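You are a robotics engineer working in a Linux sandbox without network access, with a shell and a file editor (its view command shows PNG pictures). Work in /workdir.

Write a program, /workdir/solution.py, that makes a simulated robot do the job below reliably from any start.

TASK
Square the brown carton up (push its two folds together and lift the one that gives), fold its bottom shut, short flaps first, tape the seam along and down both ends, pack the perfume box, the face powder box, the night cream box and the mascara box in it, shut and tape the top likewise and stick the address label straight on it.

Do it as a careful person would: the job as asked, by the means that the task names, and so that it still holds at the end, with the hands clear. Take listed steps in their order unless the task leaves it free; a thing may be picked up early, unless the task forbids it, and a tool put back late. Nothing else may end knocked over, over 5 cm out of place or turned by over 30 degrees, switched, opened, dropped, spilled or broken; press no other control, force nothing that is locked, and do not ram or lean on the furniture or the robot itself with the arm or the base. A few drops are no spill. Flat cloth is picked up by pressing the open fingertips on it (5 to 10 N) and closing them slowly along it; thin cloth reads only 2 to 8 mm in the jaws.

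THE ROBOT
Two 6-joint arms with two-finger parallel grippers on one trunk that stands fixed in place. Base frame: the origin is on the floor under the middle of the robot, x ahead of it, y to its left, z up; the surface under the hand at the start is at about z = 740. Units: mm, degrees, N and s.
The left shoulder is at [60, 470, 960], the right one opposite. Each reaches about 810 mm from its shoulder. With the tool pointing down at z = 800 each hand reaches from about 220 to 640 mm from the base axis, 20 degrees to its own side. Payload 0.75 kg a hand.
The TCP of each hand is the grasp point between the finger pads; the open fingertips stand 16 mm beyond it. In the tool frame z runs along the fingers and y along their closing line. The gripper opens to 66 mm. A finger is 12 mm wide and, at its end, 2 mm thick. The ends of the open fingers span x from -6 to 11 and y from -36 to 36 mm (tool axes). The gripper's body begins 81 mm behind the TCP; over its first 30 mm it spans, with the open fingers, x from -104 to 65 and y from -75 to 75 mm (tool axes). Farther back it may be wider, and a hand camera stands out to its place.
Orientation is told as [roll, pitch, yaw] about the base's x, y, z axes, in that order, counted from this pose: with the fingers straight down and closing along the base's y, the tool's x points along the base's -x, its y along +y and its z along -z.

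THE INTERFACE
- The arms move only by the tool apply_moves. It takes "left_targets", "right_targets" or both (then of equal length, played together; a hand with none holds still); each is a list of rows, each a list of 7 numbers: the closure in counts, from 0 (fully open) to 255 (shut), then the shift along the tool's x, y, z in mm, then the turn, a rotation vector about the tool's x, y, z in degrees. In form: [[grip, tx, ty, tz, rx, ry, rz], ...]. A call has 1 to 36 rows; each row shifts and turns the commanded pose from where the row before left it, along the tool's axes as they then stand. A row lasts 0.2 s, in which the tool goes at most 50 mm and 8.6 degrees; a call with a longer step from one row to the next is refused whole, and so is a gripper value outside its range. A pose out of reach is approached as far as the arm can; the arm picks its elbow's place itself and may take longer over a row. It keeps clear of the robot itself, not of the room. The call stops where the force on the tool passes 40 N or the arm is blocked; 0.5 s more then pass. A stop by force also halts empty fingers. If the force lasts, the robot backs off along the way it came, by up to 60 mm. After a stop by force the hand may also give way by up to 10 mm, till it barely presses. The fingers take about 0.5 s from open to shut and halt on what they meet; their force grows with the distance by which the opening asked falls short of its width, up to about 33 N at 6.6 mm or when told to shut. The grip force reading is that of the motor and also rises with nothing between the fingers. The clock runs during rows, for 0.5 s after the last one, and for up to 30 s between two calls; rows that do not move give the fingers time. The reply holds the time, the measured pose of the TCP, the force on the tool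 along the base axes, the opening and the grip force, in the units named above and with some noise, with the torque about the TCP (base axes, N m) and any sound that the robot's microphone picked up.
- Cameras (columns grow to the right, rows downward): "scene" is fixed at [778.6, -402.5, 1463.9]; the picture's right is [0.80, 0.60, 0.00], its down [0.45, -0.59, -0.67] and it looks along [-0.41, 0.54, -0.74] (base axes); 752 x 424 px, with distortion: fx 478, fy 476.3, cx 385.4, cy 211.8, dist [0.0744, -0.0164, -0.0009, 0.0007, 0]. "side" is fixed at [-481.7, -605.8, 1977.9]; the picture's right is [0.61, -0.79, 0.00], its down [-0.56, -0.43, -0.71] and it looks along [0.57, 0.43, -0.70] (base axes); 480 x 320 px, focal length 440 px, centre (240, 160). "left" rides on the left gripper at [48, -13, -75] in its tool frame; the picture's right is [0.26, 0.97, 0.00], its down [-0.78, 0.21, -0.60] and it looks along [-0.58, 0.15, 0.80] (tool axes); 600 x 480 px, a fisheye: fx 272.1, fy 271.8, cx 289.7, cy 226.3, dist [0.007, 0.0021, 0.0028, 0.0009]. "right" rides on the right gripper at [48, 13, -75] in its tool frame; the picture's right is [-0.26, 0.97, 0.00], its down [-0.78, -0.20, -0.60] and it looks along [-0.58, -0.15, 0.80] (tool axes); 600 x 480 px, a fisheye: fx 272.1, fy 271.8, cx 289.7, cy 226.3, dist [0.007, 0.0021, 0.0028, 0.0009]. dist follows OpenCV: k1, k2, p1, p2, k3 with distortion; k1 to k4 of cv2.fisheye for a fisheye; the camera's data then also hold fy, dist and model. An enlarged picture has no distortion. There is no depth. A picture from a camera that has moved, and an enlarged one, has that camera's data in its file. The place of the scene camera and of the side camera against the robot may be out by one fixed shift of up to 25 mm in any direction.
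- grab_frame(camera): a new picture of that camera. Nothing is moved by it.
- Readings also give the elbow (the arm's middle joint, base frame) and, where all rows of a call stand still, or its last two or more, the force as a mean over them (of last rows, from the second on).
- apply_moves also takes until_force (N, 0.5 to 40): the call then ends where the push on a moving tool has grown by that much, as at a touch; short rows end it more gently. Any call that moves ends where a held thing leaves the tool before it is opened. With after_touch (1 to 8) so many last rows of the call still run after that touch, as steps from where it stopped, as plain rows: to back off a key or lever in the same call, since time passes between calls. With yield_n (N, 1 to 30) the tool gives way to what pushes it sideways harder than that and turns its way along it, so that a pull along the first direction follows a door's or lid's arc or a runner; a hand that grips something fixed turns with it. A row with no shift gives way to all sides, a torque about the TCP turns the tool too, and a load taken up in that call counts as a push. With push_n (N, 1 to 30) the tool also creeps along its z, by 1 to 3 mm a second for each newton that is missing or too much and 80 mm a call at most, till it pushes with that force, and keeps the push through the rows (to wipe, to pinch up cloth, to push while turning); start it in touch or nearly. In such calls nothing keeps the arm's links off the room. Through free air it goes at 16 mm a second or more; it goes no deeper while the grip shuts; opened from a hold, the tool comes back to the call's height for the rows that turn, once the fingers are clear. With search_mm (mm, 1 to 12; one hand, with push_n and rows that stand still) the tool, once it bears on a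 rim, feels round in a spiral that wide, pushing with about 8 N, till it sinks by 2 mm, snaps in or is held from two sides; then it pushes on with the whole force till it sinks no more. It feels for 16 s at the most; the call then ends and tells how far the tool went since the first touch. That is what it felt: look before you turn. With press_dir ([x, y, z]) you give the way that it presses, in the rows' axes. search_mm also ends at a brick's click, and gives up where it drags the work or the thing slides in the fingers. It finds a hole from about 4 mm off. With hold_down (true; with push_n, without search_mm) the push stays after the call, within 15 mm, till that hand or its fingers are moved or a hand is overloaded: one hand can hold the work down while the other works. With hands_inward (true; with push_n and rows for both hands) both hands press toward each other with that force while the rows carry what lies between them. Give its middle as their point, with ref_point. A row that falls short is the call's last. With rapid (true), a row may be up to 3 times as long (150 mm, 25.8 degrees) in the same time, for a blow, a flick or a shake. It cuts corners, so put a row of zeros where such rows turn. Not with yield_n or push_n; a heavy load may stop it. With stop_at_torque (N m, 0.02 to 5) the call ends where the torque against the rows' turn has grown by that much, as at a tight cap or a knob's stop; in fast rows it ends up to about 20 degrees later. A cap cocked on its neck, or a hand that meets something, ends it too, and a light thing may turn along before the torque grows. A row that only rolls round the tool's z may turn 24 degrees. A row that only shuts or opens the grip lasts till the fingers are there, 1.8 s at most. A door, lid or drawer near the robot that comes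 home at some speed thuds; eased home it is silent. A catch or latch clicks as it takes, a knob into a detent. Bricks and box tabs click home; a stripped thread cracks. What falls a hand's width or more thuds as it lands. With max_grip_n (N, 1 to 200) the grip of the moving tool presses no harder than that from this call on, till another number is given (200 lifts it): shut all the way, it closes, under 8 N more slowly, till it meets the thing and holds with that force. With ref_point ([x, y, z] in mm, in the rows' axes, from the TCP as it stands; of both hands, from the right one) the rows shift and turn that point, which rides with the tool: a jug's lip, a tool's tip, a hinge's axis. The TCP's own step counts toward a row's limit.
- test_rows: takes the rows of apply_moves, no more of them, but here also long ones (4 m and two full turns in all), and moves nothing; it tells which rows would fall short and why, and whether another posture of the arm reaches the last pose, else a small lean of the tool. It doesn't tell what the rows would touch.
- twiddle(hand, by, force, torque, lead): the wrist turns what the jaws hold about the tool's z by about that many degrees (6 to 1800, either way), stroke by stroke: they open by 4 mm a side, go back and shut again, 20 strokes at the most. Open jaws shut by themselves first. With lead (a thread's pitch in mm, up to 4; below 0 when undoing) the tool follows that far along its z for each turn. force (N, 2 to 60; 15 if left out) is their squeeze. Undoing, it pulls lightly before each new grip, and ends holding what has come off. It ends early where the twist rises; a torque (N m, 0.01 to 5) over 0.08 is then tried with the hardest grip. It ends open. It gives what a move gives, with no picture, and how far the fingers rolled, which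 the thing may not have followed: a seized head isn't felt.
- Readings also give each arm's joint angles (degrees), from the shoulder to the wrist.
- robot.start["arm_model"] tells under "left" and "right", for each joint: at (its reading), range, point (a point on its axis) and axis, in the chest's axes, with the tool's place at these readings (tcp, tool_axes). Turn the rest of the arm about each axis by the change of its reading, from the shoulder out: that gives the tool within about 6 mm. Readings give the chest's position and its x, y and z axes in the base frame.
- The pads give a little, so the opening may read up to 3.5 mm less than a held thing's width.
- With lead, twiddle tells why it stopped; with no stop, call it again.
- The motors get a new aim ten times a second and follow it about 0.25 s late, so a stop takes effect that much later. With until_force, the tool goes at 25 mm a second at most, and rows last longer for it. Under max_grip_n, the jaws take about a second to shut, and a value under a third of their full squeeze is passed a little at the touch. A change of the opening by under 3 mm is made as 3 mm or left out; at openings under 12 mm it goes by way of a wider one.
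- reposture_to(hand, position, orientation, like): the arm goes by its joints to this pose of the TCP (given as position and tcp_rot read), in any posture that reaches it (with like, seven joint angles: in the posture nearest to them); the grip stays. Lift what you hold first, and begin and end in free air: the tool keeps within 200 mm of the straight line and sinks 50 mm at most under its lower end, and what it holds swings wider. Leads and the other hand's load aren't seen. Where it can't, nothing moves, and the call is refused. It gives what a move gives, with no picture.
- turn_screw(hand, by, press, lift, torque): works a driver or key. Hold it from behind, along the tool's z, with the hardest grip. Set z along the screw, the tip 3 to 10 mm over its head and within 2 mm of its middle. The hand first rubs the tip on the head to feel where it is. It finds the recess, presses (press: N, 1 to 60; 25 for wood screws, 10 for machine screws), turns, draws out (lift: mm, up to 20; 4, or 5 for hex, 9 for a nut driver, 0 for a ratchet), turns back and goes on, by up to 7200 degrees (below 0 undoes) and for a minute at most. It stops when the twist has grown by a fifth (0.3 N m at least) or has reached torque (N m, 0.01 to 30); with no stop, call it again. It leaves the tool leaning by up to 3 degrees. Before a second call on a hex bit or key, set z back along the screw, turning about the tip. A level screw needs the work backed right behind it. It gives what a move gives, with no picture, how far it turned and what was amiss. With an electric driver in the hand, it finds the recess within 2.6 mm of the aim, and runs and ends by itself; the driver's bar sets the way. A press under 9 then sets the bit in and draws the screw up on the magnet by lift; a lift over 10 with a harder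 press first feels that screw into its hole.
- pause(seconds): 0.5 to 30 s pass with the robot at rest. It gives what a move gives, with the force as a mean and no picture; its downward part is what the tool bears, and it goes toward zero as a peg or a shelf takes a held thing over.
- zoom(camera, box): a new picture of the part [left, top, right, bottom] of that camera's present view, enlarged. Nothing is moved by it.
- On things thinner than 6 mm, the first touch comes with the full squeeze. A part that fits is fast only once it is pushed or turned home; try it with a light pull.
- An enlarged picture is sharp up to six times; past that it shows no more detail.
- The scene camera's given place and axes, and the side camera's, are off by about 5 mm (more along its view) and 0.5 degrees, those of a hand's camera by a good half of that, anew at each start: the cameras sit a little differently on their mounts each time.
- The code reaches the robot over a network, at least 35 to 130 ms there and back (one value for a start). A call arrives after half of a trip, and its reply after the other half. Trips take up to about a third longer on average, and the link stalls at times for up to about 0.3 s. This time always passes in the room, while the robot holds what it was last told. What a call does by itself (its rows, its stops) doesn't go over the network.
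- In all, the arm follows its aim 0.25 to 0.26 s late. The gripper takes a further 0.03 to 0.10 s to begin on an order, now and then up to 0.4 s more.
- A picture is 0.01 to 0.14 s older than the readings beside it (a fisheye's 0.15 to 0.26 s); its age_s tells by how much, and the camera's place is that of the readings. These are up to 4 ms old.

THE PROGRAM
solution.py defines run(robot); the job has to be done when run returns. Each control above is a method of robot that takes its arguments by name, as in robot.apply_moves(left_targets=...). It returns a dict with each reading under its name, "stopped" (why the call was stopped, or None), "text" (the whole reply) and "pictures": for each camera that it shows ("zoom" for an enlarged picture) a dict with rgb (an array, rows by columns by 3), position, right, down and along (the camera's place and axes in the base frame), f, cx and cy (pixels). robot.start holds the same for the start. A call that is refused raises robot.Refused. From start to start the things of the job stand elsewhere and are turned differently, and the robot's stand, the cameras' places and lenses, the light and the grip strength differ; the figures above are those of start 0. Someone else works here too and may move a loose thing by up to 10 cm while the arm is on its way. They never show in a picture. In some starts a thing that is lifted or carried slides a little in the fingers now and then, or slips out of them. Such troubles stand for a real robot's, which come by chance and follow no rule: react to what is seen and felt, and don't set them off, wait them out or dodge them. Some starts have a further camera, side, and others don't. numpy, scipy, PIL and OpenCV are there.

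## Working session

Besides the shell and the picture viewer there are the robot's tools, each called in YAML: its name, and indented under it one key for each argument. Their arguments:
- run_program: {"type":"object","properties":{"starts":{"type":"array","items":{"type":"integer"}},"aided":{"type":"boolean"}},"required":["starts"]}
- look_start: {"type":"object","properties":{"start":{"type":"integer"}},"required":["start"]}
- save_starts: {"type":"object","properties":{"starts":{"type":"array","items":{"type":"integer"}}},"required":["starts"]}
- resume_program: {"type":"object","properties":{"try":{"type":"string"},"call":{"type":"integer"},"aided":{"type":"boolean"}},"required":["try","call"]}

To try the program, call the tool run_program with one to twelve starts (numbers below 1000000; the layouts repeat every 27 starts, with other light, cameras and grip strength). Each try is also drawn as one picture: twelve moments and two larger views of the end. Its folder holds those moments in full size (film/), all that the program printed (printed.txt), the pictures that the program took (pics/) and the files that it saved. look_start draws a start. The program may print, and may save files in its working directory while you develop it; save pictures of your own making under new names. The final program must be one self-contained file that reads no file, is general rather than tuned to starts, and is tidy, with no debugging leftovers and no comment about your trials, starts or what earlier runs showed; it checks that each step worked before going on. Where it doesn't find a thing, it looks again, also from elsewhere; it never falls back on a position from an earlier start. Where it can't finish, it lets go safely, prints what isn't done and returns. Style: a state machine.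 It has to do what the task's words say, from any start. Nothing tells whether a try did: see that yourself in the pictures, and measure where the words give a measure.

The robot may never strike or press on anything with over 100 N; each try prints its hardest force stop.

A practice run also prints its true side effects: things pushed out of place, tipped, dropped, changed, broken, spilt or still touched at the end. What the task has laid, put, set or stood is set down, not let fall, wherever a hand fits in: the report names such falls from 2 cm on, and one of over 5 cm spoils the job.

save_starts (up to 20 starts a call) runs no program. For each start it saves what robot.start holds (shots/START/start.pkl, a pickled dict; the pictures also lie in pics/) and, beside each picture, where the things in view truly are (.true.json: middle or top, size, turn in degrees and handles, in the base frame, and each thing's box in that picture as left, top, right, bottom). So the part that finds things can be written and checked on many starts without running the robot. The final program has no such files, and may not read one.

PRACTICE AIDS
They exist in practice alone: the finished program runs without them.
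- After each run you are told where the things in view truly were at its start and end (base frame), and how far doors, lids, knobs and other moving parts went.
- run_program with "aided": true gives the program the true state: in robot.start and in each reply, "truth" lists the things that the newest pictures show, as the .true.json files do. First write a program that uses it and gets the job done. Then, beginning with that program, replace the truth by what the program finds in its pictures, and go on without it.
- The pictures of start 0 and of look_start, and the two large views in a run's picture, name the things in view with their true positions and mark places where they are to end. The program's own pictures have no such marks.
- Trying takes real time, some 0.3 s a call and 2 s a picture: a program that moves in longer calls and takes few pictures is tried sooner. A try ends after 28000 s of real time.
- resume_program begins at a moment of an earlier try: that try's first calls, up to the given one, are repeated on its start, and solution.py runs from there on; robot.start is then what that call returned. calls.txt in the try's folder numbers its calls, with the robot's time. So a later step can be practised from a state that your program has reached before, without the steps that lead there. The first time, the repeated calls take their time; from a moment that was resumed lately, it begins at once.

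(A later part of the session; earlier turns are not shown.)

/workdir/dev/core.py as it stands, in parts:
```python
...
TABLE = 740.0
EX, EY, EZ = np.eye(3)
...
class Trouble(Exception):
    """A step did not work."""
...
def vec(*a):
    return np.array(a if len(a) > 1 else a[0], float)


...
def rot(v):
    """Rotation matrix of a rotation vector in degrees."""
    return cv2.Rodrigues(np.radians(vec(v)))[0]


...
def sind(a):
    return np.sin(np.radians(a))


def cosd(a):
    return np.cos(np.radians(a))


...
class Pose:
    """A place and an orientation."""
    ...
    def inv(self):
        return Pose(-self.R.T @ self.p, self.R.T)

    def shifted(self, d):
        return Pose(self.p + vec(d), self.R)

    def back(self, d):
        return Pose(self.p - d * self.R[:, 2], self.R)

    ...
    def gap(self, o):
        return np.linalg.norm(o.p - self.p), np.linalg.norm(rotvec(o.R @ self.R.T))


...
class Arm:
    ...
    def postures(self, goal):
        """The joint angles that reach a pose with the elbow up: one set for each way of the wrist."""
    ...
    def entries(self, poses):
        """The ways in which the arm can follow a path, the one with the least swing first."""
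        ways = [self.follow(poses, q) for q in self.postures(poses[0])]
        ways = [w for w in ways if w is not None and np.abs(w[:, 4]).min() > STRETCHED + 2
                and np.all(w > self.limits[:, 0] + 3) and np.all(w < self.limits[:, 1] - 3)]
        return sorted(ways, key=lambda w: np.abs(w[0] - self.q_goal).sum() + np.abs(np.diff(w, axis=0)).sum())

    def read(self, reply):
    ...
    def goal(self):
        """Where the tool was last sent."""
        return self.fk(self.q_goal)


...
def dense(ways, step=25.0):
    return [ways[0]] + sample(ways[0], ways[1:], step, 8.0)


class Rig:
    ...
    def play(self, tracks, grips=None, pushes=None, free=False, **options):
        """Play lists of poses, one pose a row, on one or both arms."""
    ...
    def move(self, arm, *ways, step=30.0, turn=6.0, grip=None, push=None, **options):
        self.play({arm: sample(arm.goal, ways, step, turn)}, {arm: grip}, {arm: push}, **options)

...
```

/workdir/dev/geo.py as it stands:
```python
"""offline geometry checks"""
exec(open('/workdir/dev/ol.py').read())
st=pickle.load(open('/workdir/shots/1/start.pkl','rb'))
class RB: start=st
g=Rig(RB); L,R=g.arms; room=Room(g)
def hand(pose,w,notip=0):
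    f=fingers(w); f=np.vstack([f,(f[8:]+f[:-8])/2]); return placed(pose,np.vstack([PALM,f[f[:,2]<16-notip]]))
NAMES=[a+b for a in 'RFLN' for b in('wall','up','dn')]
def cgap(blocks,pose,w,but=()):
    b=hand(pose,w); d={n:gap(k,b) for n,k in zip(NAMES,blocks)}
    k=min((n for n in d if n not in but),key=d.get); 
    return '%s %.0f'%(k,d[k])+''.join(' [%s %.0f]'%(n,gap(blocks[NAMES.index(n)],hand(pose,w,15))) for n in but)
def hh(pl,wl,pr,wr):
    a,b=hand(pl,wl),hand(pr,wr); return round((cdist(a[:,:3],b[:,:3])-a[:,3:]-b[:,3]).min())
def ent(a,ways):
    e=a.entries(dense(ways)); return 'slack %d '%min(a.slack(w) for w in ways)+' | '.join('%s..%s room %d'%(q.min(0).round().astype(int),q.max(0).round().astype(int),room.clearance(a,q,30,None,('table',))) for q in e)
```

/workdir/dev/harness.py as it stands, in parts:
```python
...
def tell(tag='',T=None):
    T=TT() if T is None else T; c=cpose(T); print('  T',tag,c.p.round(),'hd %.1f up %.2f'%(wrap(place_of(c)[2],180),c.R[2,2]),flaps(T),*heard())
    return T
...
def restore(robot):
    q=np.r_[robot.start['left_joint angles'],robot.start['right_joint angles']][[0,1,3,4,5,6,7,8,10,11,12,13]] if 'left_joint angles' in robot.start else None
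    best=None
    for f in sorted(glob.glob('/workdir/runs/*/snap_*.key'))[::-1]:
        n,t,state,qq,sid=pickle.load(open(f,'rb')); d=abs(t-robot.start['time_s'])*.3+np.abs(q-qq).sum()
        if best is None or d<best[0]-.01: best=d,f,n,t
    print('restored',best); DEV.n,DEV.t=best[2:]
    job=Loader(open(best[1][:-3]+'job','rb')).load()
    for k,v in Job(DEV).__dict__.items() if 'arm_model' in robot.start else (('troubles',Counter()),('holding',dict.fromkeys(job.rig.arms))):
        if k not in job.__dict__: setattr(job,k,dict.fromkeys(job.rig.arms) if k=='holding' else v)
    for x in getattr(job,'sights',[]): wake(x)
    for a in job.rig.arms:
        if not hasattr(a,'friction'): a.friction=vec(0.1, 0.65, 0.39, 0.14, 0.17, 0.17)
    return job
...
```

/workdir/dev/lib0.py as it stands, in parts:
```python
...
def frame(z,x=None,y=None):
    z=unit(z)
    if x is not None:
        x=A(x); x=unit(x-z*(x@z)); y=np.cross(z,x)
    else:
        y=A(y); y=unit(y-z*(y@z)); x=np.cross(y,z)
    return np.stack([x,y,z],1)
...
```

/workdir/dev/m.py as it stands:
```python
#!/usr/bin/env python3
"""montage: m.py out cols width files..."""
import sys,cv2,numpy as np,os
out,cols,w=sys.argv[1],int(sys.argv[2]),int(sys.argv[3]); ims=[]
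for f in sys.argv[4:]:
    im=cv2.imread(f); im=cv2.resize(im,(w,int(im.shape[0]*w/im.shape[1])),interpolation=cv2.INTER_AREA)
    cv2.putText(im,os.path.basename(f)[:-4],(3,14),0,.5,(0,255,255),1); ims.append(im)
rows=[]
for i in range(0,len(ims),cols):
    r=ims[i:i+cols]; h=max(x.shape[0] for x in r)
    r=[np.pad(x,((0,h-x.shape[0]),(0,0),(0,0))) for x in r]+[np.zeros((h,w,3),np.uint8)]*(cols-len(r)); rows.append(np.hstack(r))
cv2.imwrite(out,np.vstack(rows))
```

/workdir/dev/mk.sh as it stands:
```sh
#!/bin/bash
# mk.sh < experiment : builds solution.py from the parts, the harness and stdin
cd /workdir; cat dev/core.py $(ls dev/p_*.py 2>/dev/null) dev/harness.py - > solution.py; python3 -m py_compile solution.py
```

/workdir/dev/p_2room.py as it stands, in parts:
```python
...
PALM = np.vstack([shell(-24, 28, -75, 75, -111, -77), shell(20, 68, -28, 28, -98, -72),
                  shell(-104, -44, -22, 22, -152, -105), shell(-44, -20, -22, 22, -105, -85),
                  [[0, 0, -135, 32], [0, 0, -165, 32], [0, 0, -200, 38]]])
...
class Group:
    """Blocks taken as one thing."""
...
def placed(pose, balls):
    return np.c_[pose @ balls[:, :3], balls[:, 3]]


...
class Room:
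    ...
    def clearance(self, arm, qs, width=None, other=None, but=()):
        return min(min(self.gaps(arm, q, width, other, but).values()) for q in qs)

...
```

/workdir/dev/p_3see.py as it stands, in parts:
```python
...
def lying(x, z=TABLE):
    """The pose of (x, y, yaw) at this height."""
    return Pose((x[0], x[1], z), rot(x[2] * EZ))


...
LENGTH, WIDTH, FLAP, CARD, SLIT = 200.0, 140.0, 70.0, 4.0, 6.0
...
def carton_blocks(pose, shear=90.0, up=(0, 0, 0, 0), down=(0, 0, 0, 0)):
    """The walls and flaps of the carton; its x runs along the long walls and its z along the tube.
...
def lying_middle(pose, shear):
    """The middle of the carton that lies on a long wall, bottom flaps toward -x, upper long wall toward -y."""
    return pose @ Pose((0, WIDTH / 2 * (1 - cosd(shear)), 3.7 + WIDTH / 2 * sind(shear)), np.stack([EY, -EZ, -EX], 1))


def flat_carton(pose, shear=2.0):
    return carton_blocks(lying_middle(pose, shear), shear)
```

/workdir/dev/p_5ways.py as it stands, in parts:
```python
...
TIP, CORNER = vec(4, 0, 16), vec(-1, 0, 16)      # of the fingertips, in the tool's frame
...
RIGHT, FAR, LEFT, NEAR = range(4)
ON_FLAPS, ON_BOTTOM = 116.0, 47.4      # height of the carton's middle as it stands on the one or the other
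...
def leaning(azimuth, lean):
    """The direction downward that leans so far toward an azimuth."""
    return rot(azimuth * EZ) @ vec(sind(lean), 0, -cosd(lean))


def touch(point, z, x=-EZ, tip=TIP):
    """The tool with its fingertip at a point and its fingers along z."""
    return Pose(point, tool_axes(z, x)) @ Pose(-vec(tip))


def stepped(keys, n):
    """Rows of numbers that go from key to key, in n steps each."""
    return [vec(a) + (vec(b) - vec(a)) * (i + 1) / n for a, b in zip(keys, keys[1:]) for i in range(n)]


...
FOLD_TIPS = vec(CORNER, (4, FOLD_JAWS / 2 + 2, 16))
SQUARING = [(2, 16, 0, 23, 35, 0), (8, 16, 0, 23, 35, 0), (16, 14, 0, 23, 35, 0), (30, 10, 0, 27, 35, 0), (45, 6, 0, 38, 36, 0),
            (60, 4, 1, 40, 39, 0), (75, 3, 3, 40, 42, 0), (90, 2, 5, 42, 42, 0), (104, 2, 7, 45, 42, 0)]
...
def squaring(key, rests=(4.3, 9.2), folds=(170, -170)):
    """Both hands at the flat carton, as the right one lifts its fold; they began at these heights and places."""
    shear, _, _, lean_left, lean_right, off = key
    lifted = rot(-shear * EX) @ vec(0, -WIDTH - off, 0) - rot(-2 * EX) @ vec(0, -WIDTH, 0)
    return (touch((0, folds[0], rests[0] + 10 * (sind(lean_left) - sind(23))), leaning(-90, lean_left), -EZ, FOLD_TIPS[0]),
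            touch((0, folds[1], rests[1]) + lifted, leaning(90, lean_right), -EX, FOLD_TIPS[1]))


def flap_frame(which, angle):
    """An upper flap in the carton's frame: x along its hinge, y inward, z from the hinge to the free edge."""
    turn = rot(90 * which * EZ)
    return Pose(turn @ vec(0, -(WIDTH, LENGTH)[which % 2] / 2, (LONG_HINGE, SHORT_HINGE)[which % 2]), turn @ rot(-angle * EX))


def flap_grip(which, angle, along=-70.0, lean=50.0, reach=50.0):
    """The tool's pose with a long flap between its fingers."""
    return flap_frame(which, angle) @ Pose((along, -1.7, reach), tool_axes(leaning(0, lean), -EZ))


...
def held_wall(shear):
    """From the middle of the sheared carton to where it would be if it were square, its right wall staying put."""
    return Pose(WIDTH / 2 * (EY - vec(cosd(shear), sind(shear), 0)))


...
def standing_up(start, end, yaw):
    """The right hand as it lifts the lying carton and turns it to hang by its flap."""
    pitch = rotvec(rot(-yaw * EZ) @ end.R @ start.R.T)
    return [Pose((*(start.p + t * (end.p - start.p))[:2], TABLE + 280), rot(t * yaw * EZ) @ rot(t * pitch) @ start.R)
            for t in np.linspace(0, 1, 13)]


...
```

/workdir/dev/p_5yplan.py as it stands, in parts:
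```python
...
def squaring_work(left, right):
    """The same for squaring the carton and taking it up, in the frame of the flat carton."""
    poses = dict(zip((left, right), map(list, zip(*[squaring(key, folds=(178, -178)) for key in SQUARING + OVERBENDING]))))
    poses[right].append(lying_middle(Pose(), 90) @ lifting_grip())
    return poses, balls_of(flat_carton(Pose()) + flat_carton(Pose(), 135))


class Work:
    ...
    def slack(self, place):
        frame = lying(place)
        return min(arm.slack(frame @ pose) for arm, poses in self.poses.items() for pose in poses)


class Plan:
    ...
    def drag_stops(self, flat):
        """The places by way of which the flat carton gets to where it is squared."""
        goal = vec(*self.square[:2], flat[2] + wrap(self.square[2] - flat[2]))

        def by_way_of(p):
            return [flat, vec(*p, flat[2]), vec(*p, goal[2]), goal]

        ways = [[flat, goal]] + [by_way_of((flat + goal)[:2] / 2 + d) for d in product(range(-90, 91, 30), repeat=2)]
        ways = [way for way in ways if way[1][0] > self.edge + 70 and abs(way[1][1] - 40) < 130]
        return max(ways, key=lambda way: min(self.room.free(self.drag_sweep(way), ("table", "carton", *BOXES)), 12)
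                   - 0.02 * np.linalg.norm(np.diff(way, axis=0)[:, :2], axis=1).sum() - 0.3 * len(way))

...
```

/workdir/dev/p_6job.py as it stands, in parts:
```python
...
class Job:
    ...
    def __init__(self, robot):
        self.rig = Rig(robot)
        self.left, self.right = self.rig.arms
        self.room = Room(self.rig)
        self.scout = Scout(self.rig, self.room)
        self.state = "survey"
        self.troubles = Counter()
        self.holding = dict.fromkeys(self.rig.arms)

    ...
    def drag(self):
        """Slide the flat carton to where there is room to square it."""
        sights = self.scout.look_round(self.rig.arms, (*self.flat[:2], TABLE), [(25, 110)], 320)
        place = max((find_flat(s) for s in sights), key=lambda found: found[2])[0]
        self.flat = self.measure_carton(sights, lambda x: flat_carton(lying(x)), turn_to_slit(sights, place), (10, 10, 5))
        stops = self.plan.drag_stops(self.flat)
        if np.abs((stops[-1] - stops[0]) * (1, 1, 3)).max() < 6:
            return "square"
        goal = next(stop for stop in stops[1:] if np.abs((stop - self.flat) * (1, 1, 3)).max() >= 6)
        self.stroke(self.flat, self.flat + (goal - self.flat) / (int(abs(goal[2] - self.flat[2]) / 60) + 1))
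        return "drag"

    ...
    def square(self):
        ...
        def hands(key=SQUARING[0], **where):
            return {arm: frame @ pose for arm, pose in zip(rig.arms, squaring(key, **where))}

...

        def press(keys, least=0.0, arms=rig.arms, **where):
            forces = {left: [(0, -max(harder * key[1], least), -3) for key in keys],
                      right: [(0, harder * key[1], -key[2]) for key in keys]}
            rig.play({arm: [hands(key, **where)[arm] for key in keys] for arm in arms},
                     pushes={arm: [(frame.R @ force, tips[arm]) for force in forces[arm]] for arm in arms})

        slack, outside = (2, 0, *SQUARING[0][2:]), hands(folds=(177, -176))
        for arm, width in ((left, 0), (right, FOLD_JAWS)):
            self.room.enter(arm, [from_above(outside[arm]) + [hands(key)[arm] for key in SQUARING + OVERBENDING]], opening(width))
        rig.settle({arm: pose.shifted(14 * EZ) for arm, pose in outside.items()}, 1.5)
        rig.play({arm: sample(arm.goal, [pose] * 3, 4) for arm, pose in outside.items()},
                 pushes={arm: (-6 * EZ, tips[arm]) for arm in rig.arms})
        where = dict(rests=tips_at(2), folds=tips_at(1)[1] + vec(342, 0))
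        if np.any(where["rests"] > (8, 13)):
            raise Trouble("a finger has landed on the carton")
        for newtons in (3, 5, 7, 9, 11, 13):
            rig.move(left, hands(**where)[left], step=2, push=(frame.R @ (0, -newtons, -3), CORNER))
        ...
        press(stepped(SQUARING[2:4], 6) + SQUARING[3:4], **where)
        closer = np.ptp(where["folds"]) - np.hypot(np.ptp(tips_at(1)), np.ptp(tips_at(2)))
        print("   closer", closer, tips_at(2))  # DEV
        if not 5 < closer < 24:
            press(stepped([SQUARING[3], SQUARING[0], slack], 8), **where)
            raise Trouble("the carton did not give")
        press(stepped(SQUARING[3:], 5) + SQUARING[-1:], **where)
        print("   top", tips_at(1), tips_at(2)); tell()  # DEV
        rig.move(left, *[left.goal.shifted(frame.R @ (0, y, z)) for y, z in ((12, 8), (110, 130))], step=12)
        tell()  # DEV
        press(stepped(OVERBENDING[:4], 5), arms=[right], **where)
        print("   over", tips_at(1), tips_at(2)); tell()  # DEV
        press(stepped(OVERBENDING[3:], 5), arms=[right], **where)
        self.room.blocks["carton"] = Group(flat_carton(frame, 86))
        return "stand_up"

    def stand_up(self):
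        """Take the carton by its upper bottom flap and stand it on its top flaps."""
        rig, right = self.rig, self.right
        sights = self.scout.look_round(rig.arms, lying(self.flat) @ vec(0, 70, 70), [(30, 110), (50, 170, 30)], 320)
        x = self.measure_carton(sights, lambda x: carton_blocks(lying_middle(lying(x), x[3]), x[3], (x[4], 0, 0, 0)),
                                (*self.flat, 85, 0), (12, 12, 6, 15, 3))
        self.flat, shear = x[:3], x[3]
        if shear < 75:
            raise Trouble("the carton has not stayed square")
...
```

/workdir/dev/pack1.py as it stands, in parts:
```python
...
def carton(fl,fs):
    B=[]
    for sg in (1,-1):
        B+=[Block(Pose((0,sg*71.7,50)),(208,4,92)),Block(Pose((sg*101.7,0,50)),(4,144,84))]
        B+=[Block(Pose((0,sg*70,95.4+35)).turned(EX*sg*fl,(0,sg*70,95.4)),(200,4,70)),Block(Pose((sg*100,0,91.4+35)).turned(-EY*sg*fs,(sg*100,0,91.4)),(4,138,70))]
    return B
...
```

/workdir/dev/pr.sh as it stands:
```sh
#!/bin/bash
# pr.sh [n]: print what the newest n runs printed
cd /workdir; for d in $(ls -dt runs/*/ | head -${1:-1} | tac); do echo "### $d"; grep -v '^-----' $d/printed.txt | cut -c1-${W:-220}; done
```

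```bash
cd /workdir; cat /tmp/bash_jobs.1000/0e628d9c07ae/stdout; ps aux | grep mock | head -3; cat dev/mj.sh dev/stubs.py dev/mockjob.py
```

```text
agent    13080  0.0  0.0   4320  2692 ?        S    01:44   0:00 grep mock
#!/bin/bash
# mj.sh run : mock the current solution.py (checks that need physics are disabled)
cd /workdir; cp solution.py /tmp/keep.py; sed -i 's/^\( *\)raise Trouble("\(the carton did not give\|a finger has\).*/\1pass/; s/if not 5 < closer < 24:/if False:/' solution.py; python3 dev/mockjob.py $1 2>&1 | cut -c1-200; cp /tmp/keep.py solution.py
_sag=Arm.sag; Arm.sag=lambda s,q,push=None:_sag(s,q)
"""mock the job from a recorded survey with perception stubbed"""
import sys,os; sys.path.insert(0,'/workdir/dev'); import mock,time,pickle,numpy as np; os.makedirs('/tmp/mock',exist_ok=True); os.chdir('/tmp/mock')
run=sys.argv[1]; n=int(run.split('start')[1])%27
M=mock.load(); G=M.__getitem__; r=mock.Mock(M,n); vec=G('vec')
O={}; exec(open('/workdir/dev/ol.py').read(),O); S,A=O['shots'](run,'survey')
flat=vec(list(map(float,[l for l in open('/workdir/runs/%s/printed.txt'%run) if l.startswith('flat')][0].split('[')[1].split(']')[0].split())))
def before(j):
    j.flat=flat; j.sights=S; j.room.blocks.update(things=None,poster=None); j.find_things(); j.state='clear'
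    M['fit_box']=lambda name,s,g,z=0:(g,1,0); M['find_flat']=lambda s:(j.flat,0,1); M['turn_to_slit']=lambda s,p:p
    M['fit']=lambda s,shape,g,*a,**k:(vec(g),1,vec(g)*0); M['Sight']=lambda p,a:None
    G('Job').check_held=lambda *a:None; G('Job').check_flap=lambda *a:None
    exec(open('/workdir/dev/stubs.py').read(),M)
M['before']=before; M['snapshot']=lambda j:None; M['tell']=lambda *a,**k:None; M['after']=lambda j:None; M['run'](r)
```

```bash
cd /workdir; kill -- -$(cat /tmp/bash_jobs.1000/0e628d9c07ae/pid); sed -i 's/python3 dev\/mockjob.py/timeout ${T:-100} python3 -u dev\/mockjob.py/' dev/mj.sh; (echo "END='fold_short_flaps'"; cat dev/std.txt) | dev/mk.sh; T=60 dev/mj.sh 073_start6 2>&1 | head -40 | cut -c1-150
```

```text
tape gun [414.8 453.4   6.1] 0.85
label [ 511.9 -189.1  209.4] 0.69
perfume box [444.4 319.1 122.1] 0.94
night cream box [646.7 289.   62.6] 0.94
face powder box [ 318.8 -192.6   72.5] 0.86
mascara box [365.5 -95.2  49. ] 0.84
   best [385. 105.  24.] [ 56.  41. 317.  10.   9.] deck
   best [450.  90. -20.] [91.  4. 12.] deck
== clear (call 0, 0 s)
   enter left 0 [ 22.  21. 101.  -0.  58. -36.] [ 22.  31. 104.  -0.  44. -36.] 70
   box perfume box [0. 0. 0.] 1
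   best [400. 360.  22.] [ 85. 220.  15.  38.  14.] gun
   enter left 0 [ 18.  18. 117.   0.  45.  40.] [ 18.  24. 118.   0.  38.  39.] 46
== clear (call 17, 24 s)
   enter left 4 [ 16.  44.  61.   3.  60. -13.] [ 16.  57.  54.   4.  54. -13.] 28
   box night cream box [0. 0. 0.] 1
   best [415.  570.  -24.3] [113. 209.  31.  33.  15.] wall
   enter left 0 [-21.  15. 124.  20.  33. -62.] [-21.  22. 125.  26.  25. -68.] 30
== clear (call 32, 44 s)
   enter right 0 [ 51.  21. 104.  -1.  40.   3.] [ 51.  35. 100.  -1.  30.   3.] 49
   box mascara box [0. 0. 0.] 1
   enter right 0 [ 59.  49.  60.   9.  58. -35.] [ 59.  53.  61.  10.  53. -36.] 92
== clear (call 48, 66 s)
   enter left 0 [ 56.  37.  72.  -0.  71. -34.] [ 56.  45.  76.  -0.  59. -34.] 93
   box mascara box [0. 0. 0.] 1
   best [325.  570.  -59.3] [ 24. 297.  63.  21.  20.] night cream box
   enter left 0 [-20.   8. 134.  -0.  37. -79.] [-20.  17. 135.  -0.  28. -79.] 29
== clear (call 66, 97 s)
   enter right 0 [ 41.   7. 126.  14.  35. -42.] [ 43.  23. 124.  21.  21. -48.] 33
   box face powder box [0. 0. 0.] 1
   enter right 0 [ 59.  49.  60.   9.  59. -35.] [ 59.  53.  61.  10.  53. -36.] 92
== clear (call 80, 117 s)
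   enter left 0 [ 56.  37.  72.  -0.  71. -34.] [ 56.  45.  76.  -0.  59. -34.] 93
   box face powder box [0. 0. 0.] 1
   best [325.  405.   26.2] [ 20. 305.   6.   6.   6.] perfume box
   enter left 0 [ 13.   7. 136.   0.  37.  39.] [ 13.  16. 137.   0.  27.  39.] 14
== clear (call 98, 148 s)
== drag (call 99, 148 s)
   carton [480.7  94.3  78.9] 1 [0. 0. 0.]
   enter left 0 [35. 31. 98.  1. 39. -2.] [ 39.  31. 108.  -1.  28.   3.] 78
```

```bash
cd /workdir; T=70 dev/mj.sh 073_start6 2>&1 | grep -E 'stroke|square' | head -8 | cut -c1-90
cat > /tmp/t.py <<'EOF'
exec(open('/workdir/dev/geo.py').read())
for place in ((470,90,-5),(490,40,0),(470,0,0)):
  fr=lying(place)
  for lean in (42,50,60,66):
    print(place,lean,[round(R.slack(fr@squaring((s,0,0,45,lean,0))[1])) for s in (2,104,120,137)],[R.postures(fr@squaring((137,0,0,45,lean,0))[1])[:1]])
EOF
python3 /tmp/t.py
```

```text
   stroke [480.7  94.3  78.9] [435.4  92.2  78.9] (array([-0. ,  0. , -0.1]), array([0., 0
   stroke [435.4  92.2  78.9] [412.7  91.1  78.9] (array([-0.,  0., -0.]), array([0., 0., 
   stroke [412.7  91.1  78.9] [431.3  90.5  78.9] (array([-0.,  0., -0.]), array([0., 0., 
   stroke [431.3  90.5  78.9] [440.7  90.3  78.9] (array([-0.,  0., -0.]), array([0., 0., 
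   stroke [440.7  90.3  78.9] [415.3  90.1  78.9] (array([-0.,  0., -0.]), array([0., 0., 
   stroke [415.3  90.1  78.9] [432.7  90.1  78.9] (array([-0.,  0., -0.]), array([0., 0., 
   stroke [432.7  90.1  78.9] [411.3  90.   78.9] (array([-0.,  0., -0.]), array([0., 0., 
   stroke [411.3  90.   78.9] [430.7  90.   78.9] (array([-0.,  0., -0.]), array([0., 0., 
(470, 90, -5) 42 [148, 25, -2, -26] [[]]
(470, 90, -5) 50 [156, 43, 16, -9] [[]]
(470, 90, -5) 60 [160, 60, 33, 7] [[]]
(470, 90, -5) 66 [160, 67, 40, 14] [[]]
(490, 40, 0) 42 [129, 35, 13, -8] [[]]
(490, 40, 0) 50 [133, 50, 28, 7] [[array([43.5, 68.7, 29.2, 44.5, 52.4, 24.9])]]
(490, 40, 0) 60 [134, 64, 43, 21] [[array([42.1, 65.6, 41.6, 64.5, 45.4,  5.2])]]
(490, 40, 0) 66 [132, 70, 48, 26] [[array([41.4, 65.8, 45.2, 76.6, 44.8, -6.3])]]
(470, 0, 0) 42 [162, 75, 54, 35] [[array([43.5, 55.9, 50.2, 39.7, 49.5, 23.6])]]
(470, 0, 0) 50 [165, 90, 69, 49] [[array([41.9, 54.4, 57.8, 54.8, 44.2,  8.9])]]
(470, 0, 0) 60 [164, 104, 83, 62] [[array([ 40.3,  54.8,  63.8,  75.4,  43. , -10.9])]]
(470, 0, 0) 66 [161, 110, 89, 67] [[array([ 39.6,  55.9,  65.9,  86.8,  44.9, -21.7])]]
```

```bash
cd /workdir; python3 - <<'EOF'
s=open('dev/p_5ways.py').read()
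a=s.index("SQUARING = ["); b=s.index("def flap_frame")
s=s[:a]+'''SQUARING = [(2, 16, 0, 23, 35), (8, 16, 0, 23, 35), (16, 14, 0, 23, 35), (30, 10, 0, 27, 35), (45, 6, 0, 38, 36),
            (60, 4, 1, 40, 39), (75, 3, 3, 40, 42), (90, 2, 5, 42, 44), (104, 2, 7, 45, 46)]
"""Shear, push along and down, lean of the left and of the right hand."""
OVERBENDING = [(104, 2, 7, 0), (120, 1, 7, 0), (137, 0, 6, 0), (137, 0, 6, 0), (118, 0, 2, 0), (100, 0, 0, 10), (90, 0, 0, 40)]
"""Shear, push along and down, and how far the finger is off the carton."""


def squaring(key, rests=(4.3, 9.2), folds=(170, -170)):
    """Both hands at the flat carton, as the right one lifts its fold; they began at these heights and places."""
    shear, _, _, lean_left, lean_right = key
    lifted = (rot(-shear * EX) - rot(-2 * EX)) @ vec(0, -WIDTH, 0)
    return (touch((0, folds[0], rests[0] + 10 * (sind(lean_left) - sind(23))), leaning(-90, lean_left), -EZ, FOLD_TIPS[0]),
            touch((0, folds[1], rests[1]) + lifted, leaning(90, lean_right), -EX, FOLD_TIPS[1]))


def overbending(key, fold=170):
    """The left hand on the upper wall of the lying carton, whose left fold is at this place."""
    shear, _, _, off = key
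    return touch((0, fold - 150 - WIDTH * cosd(shear), 8 + WIDTH * sind(shear) + off), leaning(-90, 32), tip=vec(10, 0, 16))


def round_the_top(fold=170):
    """The left hand from its fold to above the upper wall."""
    below = [touch((0, fold + y, z), leaning(-90, 45), tip=CORNER) for y, z in ((12, 16), (52, 100), (60, 170))]
    return below + [overbending((104, 0, 0, 25), fold)]


'''+s[b:]
open('dev/p_5ways.py','w').write(s)

s=open('dev/p_5yplan.py').read()
s=s.replace("""for key in SQUARING + OVERBENDING]))))
""","""for key in SQUARING]))))
    poses[left] += round_the_top()
""")
a=s.index("        ways = [[flat, goal]] + "); b=s.index("        return max(ways, key=")
s=s[:a]+"""        ways = [[flat, goal]] + [by_way_of(p) for p in product(np.arange(self.edge + 70, 560, 20), range(-80, 171, 25))]
"""+s[b:]
open('dev/p_5yplan.py','w').write(s)

s=open('dev/p_6job.py').read()
s=s.replace("""        def press(keys, least=0.0, arms=rig.arms, **where):""","""        def press(keys, least=0.0, **where):""")
s=s.replace("""            rig.play({arm: [hands(key, **where)[arm] for key in keys] for arm in arms},
                     pushes={arm: [(frame.R @ force, tips[arm]) for force in forces[arm]] for arm in arms})
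""","""            rig.play({arm: [hands(key, **where)[arm] for key in keys] for arm in rig.arms},
                     pushes={arm: [(frame.R @ force, tips[arm]) for force in forces[arm]] for arm in rig.arms})
""")
s=s.replace("[hands(key)[arm] for key in SQUARING + OVERBENDING]]","[hands(key)[arm] for key in SQUARING]]")
a=s.index("        rig.move(left, *[left.goal.shifted(frame.R @ (0, y, z)) for y, z in ((12, 8)"); b=s.index('        return "stand_up"')
s=s[:a]+"""        self.overbend(frame, where["folds"][0])
"""+s[b:]
s=s.replace('''    def stand_up(self):''','''    def overbend(self, frame, fold):
        """Let the left hand take the carton over from above and press it far past square, so that it springs back to it."""
        rig, left, right = self.rig, self.left, self.right

        def press(keys):
            rig.play({left: [frame @ overbending(key, fold) for key in keys]},
                     pushes={left: [(frame.R @ (0, along, -down), TIP) for _, along, down, _ in keys]})

        rig.move(left, *[frame @ pose for pose in round_the_top(fold)], step=15)
        press(stepped([(104, 0, 0, 25), (104, 0, 0, 0), OVERBENDING[0]], 4))
        tell("L on")  # DEV
        rig.move(right, right.goal.back(15), right.goal.back(60), step=10)
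        tell("R off")  # DEV
        press(stepped(OVERBENDING[:4], 5))
        print("   over", frame.inv() @ left.pose @ vec(10, 0, 16)); tell()  # DEV
        press(stepped(OVERBENDING[3:], 5))
        self.room.blocks["carton"] = Group(flat_carton(frame, 86))

    def stand_up(self):''')
s=s.replace("""        goal = next(stop for stop in stops[1:] if np.abs((stop - self.flat) * (1, 1, 3)).max() >= 6)
""","""        goal = next((stop for stop in stops[1:] if np.abs((stop - self.flat) * (1, 1, 3)).max() > 18), stops[-1])
""")
s=s.replace("""        if np.abs((stops[-1] - stops[0]) * (1, 1, 3)).max() < 6:
            return "square"
""","""        self.strokes += 1
        if np.abs((stops[-1] - stops[0]) * (1, 1, 3)).max() < 3 + self.strokes:
            self.strokes = 0
            return "square"
        if self.strokes > 12:
            raise Trouble("the flat carton does not follow the fingers")
""")
s=s.replace("""        self.troubles = Counter()
""","""        self.troubles, self.strokes = Counter(), 0
""")
open('dev/p_6job.py','w').write(s)
s=open('dev/harness.py').read()
s=s.replace("(('troubles',Counter()),","(('troubles',Counter()),('strokes',0),")
open('dev/harness.py','w').write(s)
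EOF
(echo "END='fold_short_flaps'"; cat dev/std.txt) | dev/mk.sh; for s in 6 12; do dev/mj.sh 073_start$s 2>&1 | grep -E 'best.*deck|stroke|==|Error|:' | grep -v clear | cut -c1-100; done
```

```text
   best [385. 105.  24.] [ 56.  41. 317.  10.   9.] deck
== drag (call 96, 143 s)
   stroke [480.7  94.3  78.9] [474.  120.   78.9] (array([-0.1,  0. , -0.1]), array([0., 0., 0.])) (
== drag (call 111, 175 s)
   stroke [474.  120.   78.9] [474.  120.   29.5] (array([-0. ,  0. , -0.1]), array([0., 0., 0.])) (
== drag (call 127, 215 s)
   stroke [474.  120.   29.5] [470. 105. -20.] (array([-0. ,  0. , -0.1]), array([0., 0., 0.])) (arr
== drag (call 143, 255 s)
== square (call 154, 281 s)
   met 3 {'rests': array([4.3, 9.2]), 'folds': array([ 166., -176.])} [ 166. -176.] [4.2 9.2]
== stand_up (call 169, 326 s)
== end at fold_short_flaps (call 199, 389 s)
   best [375.  75.  32.] [ 90.  90. 348.  12.   8.] deck
== drag (call 68, 103 s)
   stroke [395.7  37.3   0.2] [450.  30.  -5.] (array([-0.,  0., -0.]), array([0., 0., 0.])) (array(
== drag (call 83, 136 s)
== square (call 94, 161 s)
   met 3 {'rests': array([4.3, 9.2]), 'folds': array([ 166., -176.])} [ 166. -176.] [4.3 9.2]
== stand_up (call 109, 205 s)
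== end at fold_short_flaps (call 139, 266 s)
```

resume_program:
  try: "087_start6"
  call: 312
  aided: true

```text
start 6: the program ran to its end; ended at 678 s after 66 calls; force stops 0; side effects: none; picture: runs/093_start6/film.png
truly, at the start (base frame, mm): brown carton middle [414.0, 111.0, 742.0], turned -11.0 degrees; perfume box middle [448.0, 323.0, 757.0], turned 32.0 degrees; brown carton inside top [406.0, 72.0, 813.0], turned -11.0 degrees; face powder box middle [319.0, -188.0, 752.0], turned -19.0 degrees; night cream box middle [650.0, 291.0, 758.0], turned -28.0 degrees; mascara box middle [366.0, -92.0, 751.0], turned 139.0 degrees; address label middle [512.0, -186.0, 815.0], turned -61.0 degrees; brown carton left top flap middle [400.0, 193.0, 748.0], turned to 0.0 degrees (shut 90.0, open 0.0); brown carton front top flap middle [430.0, 191.0, 742.0], turned to 0.0 degrees (shut 90.0, open 0.0); brown carton left wall middle [385.0, 117.0, 748.0], turned to 2.0 degrees (shut 90.0, open 0.0); brown carton left bottom flap middle [369.0, 41.0, 748.0], turned to 0.0 degrees (shut 90.0, open 0.0); brown carton front bottom flap middle [398.0, 31.0, 742.0], turned to 0.0 degrees (shut 90.0, open 0.0); brown carton back top flap middle [567.0, 163.0, 751.0], turned to 0.0 degrees (shut 90.0, open 0.0); brown carton back wall middle [551.0, 83.0, 751.0], turned to 178.0 degrees (shut 90.0, open 0.0); brown carton back bottom flap middle [535.0, 4.0, 751.0], turned to 0.0 degrees (shut 90.0, open 0.0); red tape gun middle [507.0, 484.0, 769.0], turned 6.0 degrees
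truly, at the end (base frame, mm): brown carton middle [502.0, 162.0, 742.0], turned -90.0 degrees; perfume box middle [415.0, 573.0, 757.0], turned 65.0 degrees; brown carton inside top [462.0, 162.0, 813.0], turned -90.0 degrees; face powder box middle [310.0, 311.0, 752.0], turned 120.0 degrees; night cream box middle [388.0, 361.0, 758.0], turned 21.0 degrees; mascara box middle [312.0, 513.0, 751.0], turned -161.0 degrees; address label middle [512.0, -187.0, 815.0], turned -61.0 degrees; brown carton back bottom flap middle [421.0, 136.0, 879.0], turned to 6.3 degrees (shut 90.0, open 0.0); brown carton right bottom flap middle [425.0, 47.0, 812.0], turned to -0.1 degrees (shut 90.0, open 0.0); brown carton back wall middle [502.0, 137.0, 883.0], turned to 100.4 degrees (shut 90.0, open 0.0); brown carton right wall middle [502.0, 48.0, 812.0], turned to 79.6 degrees (shut 90.0, open 0.0); brown carton front bottom flap middle [420.0, 162.0, 742.0], turned to 0.9 degrees (shut 90.0, open 0.0); brown carton left bottom flap middle [424.0, 251.0, 813.0], turned to 0.3 degrees (shut 90.0, open 0.0); brown carton back top flap middle [583.0, 137.0, 883.0], turned to -0.1 degrees (shut 90.0, open 0.0); brown carton right top flap middle [580.0, 48.0, 812.0], turned to 0.2 degrees (shut 90.0, open 0.0); brown carton left wall middle [501.0, 251.0, 813.0], turned to 79.6 degrees (shut 90.0, open 0.0)
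truly, parts that move: brown carton left top flap turns from 90 (shut) to 0 (open) degrees: 0 at the start, 0 to 0.3 on the way, 0.3 at the end; brown carton front top flap turns from 90 (shut) to 0 (open) degrees: 0 at the start, 0 to 0.7 on the way, 0.7 at the end; brown carton left wall turns from 90 (shut) to 0 (open) degrees: 2 at the start, 2 to 135 on the way, 79.6 at the end; brown carton left bottom flap turns from 90 (shut) to 0 (open) degrees: 0 at the start, 0 to 0.3 on the way, 0.3 at the end; brown carton front bottom flap turns from 90 (shut) to 0 (open) degrees: 0 at the start, 0 to 4.5 on the way, 0.9 at the end; brown carton back top flap turns from 90 (shut) to 0 (open) degrees: 0 at the start, -0.1 to 0 on the way, -0.1 at the end; brown carton back wall turns from 90 (shut) to 0 (open) degrees: 178 at the start, 45 to 178 on the way, 100.4 at the end; brown carton back bottom flap turns from 90 (shut) to 0 (open) degrees: 0 at the start, 0 to 19.6 on the way, 6.3 at the end
 -62.  34.  83.] 176
  T before [462. 141. 816.] hd 89.5 up 0.07 bb=20 bt=0 bw=97 fb=4 ft=0 lb=0 lw=83 rb=0 rt=0 rw=83
  T at [494. 165. 815.] hd 89.1 up 0.03 bb=17 bt=0 bw=88 fb=2 ft=0 lb=0 lw=92 rb=0 rt=0 rw=92
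   flap 0.0
stand_up: the flap is not in the right hand
  T  [502. 149. 813.] hd -89.7 up 0.01 bb=6 bt=0 bw=100 fb=1 ft=1 lb=0 lw=80 rb=0 rt=0 rw=80
== end at stand_up (call 376, 678 s)
------------------------------------------------------------------------------------------------------------------------------------------------------------------------------------------------------------------------------------------------------------------------------------------------------------------------------------------------------------------------------------------------------------------------------------------------------------------------------------------------------------------------------------------------------------------------------------------------------------------------------------------------------------------------------------------------------------------------------------------------------------------------------------------------------------------------------------------------------------------------------------------------------------------------------------------------------------------------------------------------------------------------------------------------------------------------------------------------------------------------------------------------------------------------------------------------------------------------------------------------------------------------------------------------------------------------------------------------------------------------------------------------------------------------------------------------------------------------------------------------------------------------------------------------------------------------------------------------------------------------------------------------------------------------------------------------------------------------------------------------------------------------------------------------------------------------------------------------------------------------------------------------------------------------------------------------------------------------------------------------------------------------------------------------------------------------------------------------------------------------------------------------------------------------------------
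```

```bash
cd /workdir; W=170 dev/pr.sh 1 | tail -n +5
```

```text
   enter right 0 [34. 36. 93. 47. 37.  5.] [45. 53. 51. 39. 45. 31.] -1
   met 11 {'rests': array([4. , 8.4]), 'folds': array([ 162.3, -179.7])} [ 162.7 -177.9] [4.6 9.2]
   16 -1.6300453715790013 [ 4.6 36.4]
   closer 8.6369141543056 [ 5.3 70.6]
   top [162.2  -2.5] [  8.  137.4]
  T  [465. 170. 810.] hd 89.1 up 0.00 bt=0 bw=71 ft=0 lb=0 lt=0 lw=109 rb=0 rt=0 rw=109
  T L on [465. 173. 808.] hd 88.2 up 0.02 bb=0 bt=0 bw=69 ft=0 lt=0 lw=111 rb=0 rt=0 rw=111
  T R off [466. 174. 808.] hd 88.3 up 0.01 bb=0 bt=0 bw=69 ft=0 lt=0 lw=111 rb=0 rt=0 rw=111
   over [ -1.3 105.4 105.8]
  T  [468. 201. 788.] hd 86.6 up 0.08 bb=0 bt=0 bw=45 ft=0 lt=0 lw=135 rb=0 rt=0 rw=135
  T  [466. 142. 814.] hd 89.4 up -0.00 bb=0 bt=0 bw=95 lb=0 lt=0 lw=85 rb=0 rt=0 rw=85
== stand_up (call 340, 620 s)
   carton [464.2  76.4  -0.4  84.9   0.6] 0.95 [0.4 0.4 0.2 0.2 1. ]
   enter right 0 [  67.   34.  109. -162.   55.   79.] [ 66.  23.  94. -62.  34.  83.] 176
  T before [462. 141. 816.] hd 89.5 up 0.07 bb=20 bt=0 bw=97 fb=4 ft=0 lb=0 lw=83 rb=0 rt=0 rw=83
  T at [494. 165. 815.] hd 89.1 up 0.03 bb=17 bt=0 bw=88 fb=2 ft=0 lb=0 lw=92 rb=0 rt=0 rw=92
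   flap 0.0
stand_up: the flap is not in the right hand
  T  [502. 149. 813.] hd -89.7 up 0.01 bb=6 bt=0 bw=100 fb=1 ft=1 lb=0 lw=80 rb=0 rt=0 rw=80
== end at stand_up (call 376, 678 s)
```

```bash
cd /workdir; python3 dev/m.py /tmp/a.png 3 560 $(ls runs/093_start6/pics/*right*.png | tail -2) $(ls runs/093_start6/pics/*side*.png | tail -3 | head -1)  runs/093_start6/film/09*.png runs/093_start6/film/1*.png
```

```text
(no output)
```

View /tmp/a.png

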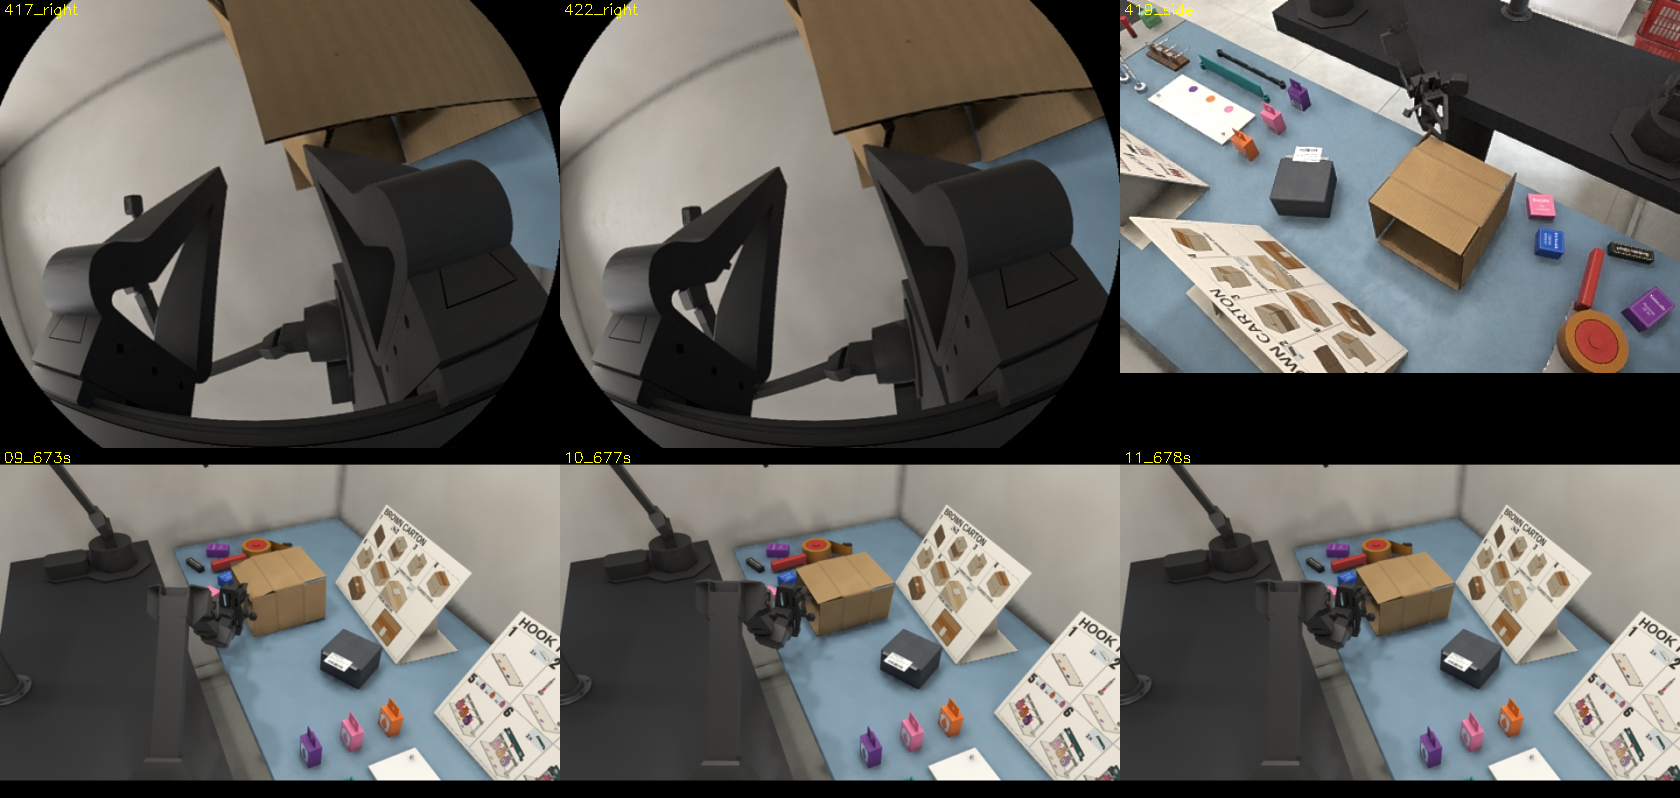

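```bash
cd /workdir; cat dev/geo.py; cat > /tmp/t.py <<'EOF'
exec(open('/workdir/dev/geo.py').read())
def df(width):
    t=np.linspace(0,1,25); B=[[x,s*y,16-76*u,0] for u in t for x in np.linspace(-1-24*u,10+20*u,5) for y in (width/2,width/2+2+26*u) for s in(1,-1)]
    return np.vstack([vec(B),PALM])
for shear in (80,90):
  bl=carton_blocks(Pose(),shear); del bl[1]
  for al,le,re in((-44,53,57),(-35,53,60),(-30,53,58),(-35,45,56),(-40,45,56),(-20,45,56),(-30,35,54)):
    h=held_wall(shear)@flap_grip(RIGHT,0,al,le,re); b=placed(h,df(36)); 
    res=[]
    for place in ((450,30,-5),(470,105,-20),(520,0,10),(450,105,15)):
        H=lying_middle(lying(place),shear)@h; st=lying((390,80,26),TABLE+ON_FLAPS)@h
        path=[H.shifted(45*lying(place).R@(-1,0,0))]+[H]+standing_up(H,st,26-90)+[st]
        w=R.entries(dense(path)); res.append(max([round(room.clearance(R,q,36,None,('table',))) for q in w]+[-99]))
    print(shear,al,le,re,round(gap(Group(bl),b[:-len(PALM)])),round(gap(Group(bl),b[-len(PALM):])),res)
EOF
python3 /tmp/t.py
```

```text
"""offline geometry checks"""
exec(open('/workdir/dev/ol.py').read())
st=pickle.load(open('/workdir/shots/1/start.pkl','rb'))
class RB: start=st
g=Rig(RB); L,R=g.arms; room=Room(g)
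def hand(pose,w,notip=0):
    f=fingers(w); f=np.vstack([f,(f[8:]+f[:-8])/2]); return placed(pose,np.vstack([PALM,f[f[:,2]<16-notip]]))
NAMES=[a+b for a in 'RFLN' for b in('wall','up','dn')]
def cgap(blocks,pose,w,but=()):
    b=hand(pose,w); d={n:gap(k,b) for n,k in zip(NAMES,blocks)}
    k=min((n for n in d if n not in but),key=d.get); 
    return '%s %.0f'%(k,d[k])+''.join(' [%s %.0f]'%(n,gap(blocks[NAMES.index(n)],hand(pose,w,15))) for n in but)
def hh(pl,wl,pr,wr):
    a,b=hand(pl,wl),hand(pr,wr); return round((cdist(a[:,:3],b[:,:3])-a[:,3:]-b[:,3]).min())
def ent(a,ways):
    e=a.entries(dense(ways)); return 'slack %d '%min(a.slack(w) for w in ways)+' | '.join('%s..%s room %d'%(q.min(0).round().astype(int),q.max(0).round().astype(int),room.clearance(a,q,30,None,('table',))) for q in e)
80 -44 53 57 -2 21 [7, 7, 41, 23]
80 -35 53 60 2 14 [7, 7, 38, 23]
80 -30 53 58 3 9 [7, 7, 39, 23]
80 -35 45 56 7 18 [7, 7, 33, 15]
80 -40 45 56 4 21 [7, 7, 33, 16]
80 -20 45 56 14 7 [7, -99, 31, 13]
80 -30 35 54 17 21 [7, -99, 28, 7]
90 -44 53 57 -1 20 [9, 9, 39, 25]
90 -35 53 60 5 14 [9, 9, 36, 25]
90 -30 53 58 6 9 [9, -99, 37, 25]
90 -35 45 56 10 17 [9, -99, 32, 14]
90 -40 45 56 8 20 [9, -99, 32, 14]
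90 -20 45 56 20 6 [9, -99, 30, 12]
90 -30 35 54 22 20 [9, -99, 28, 9]
```

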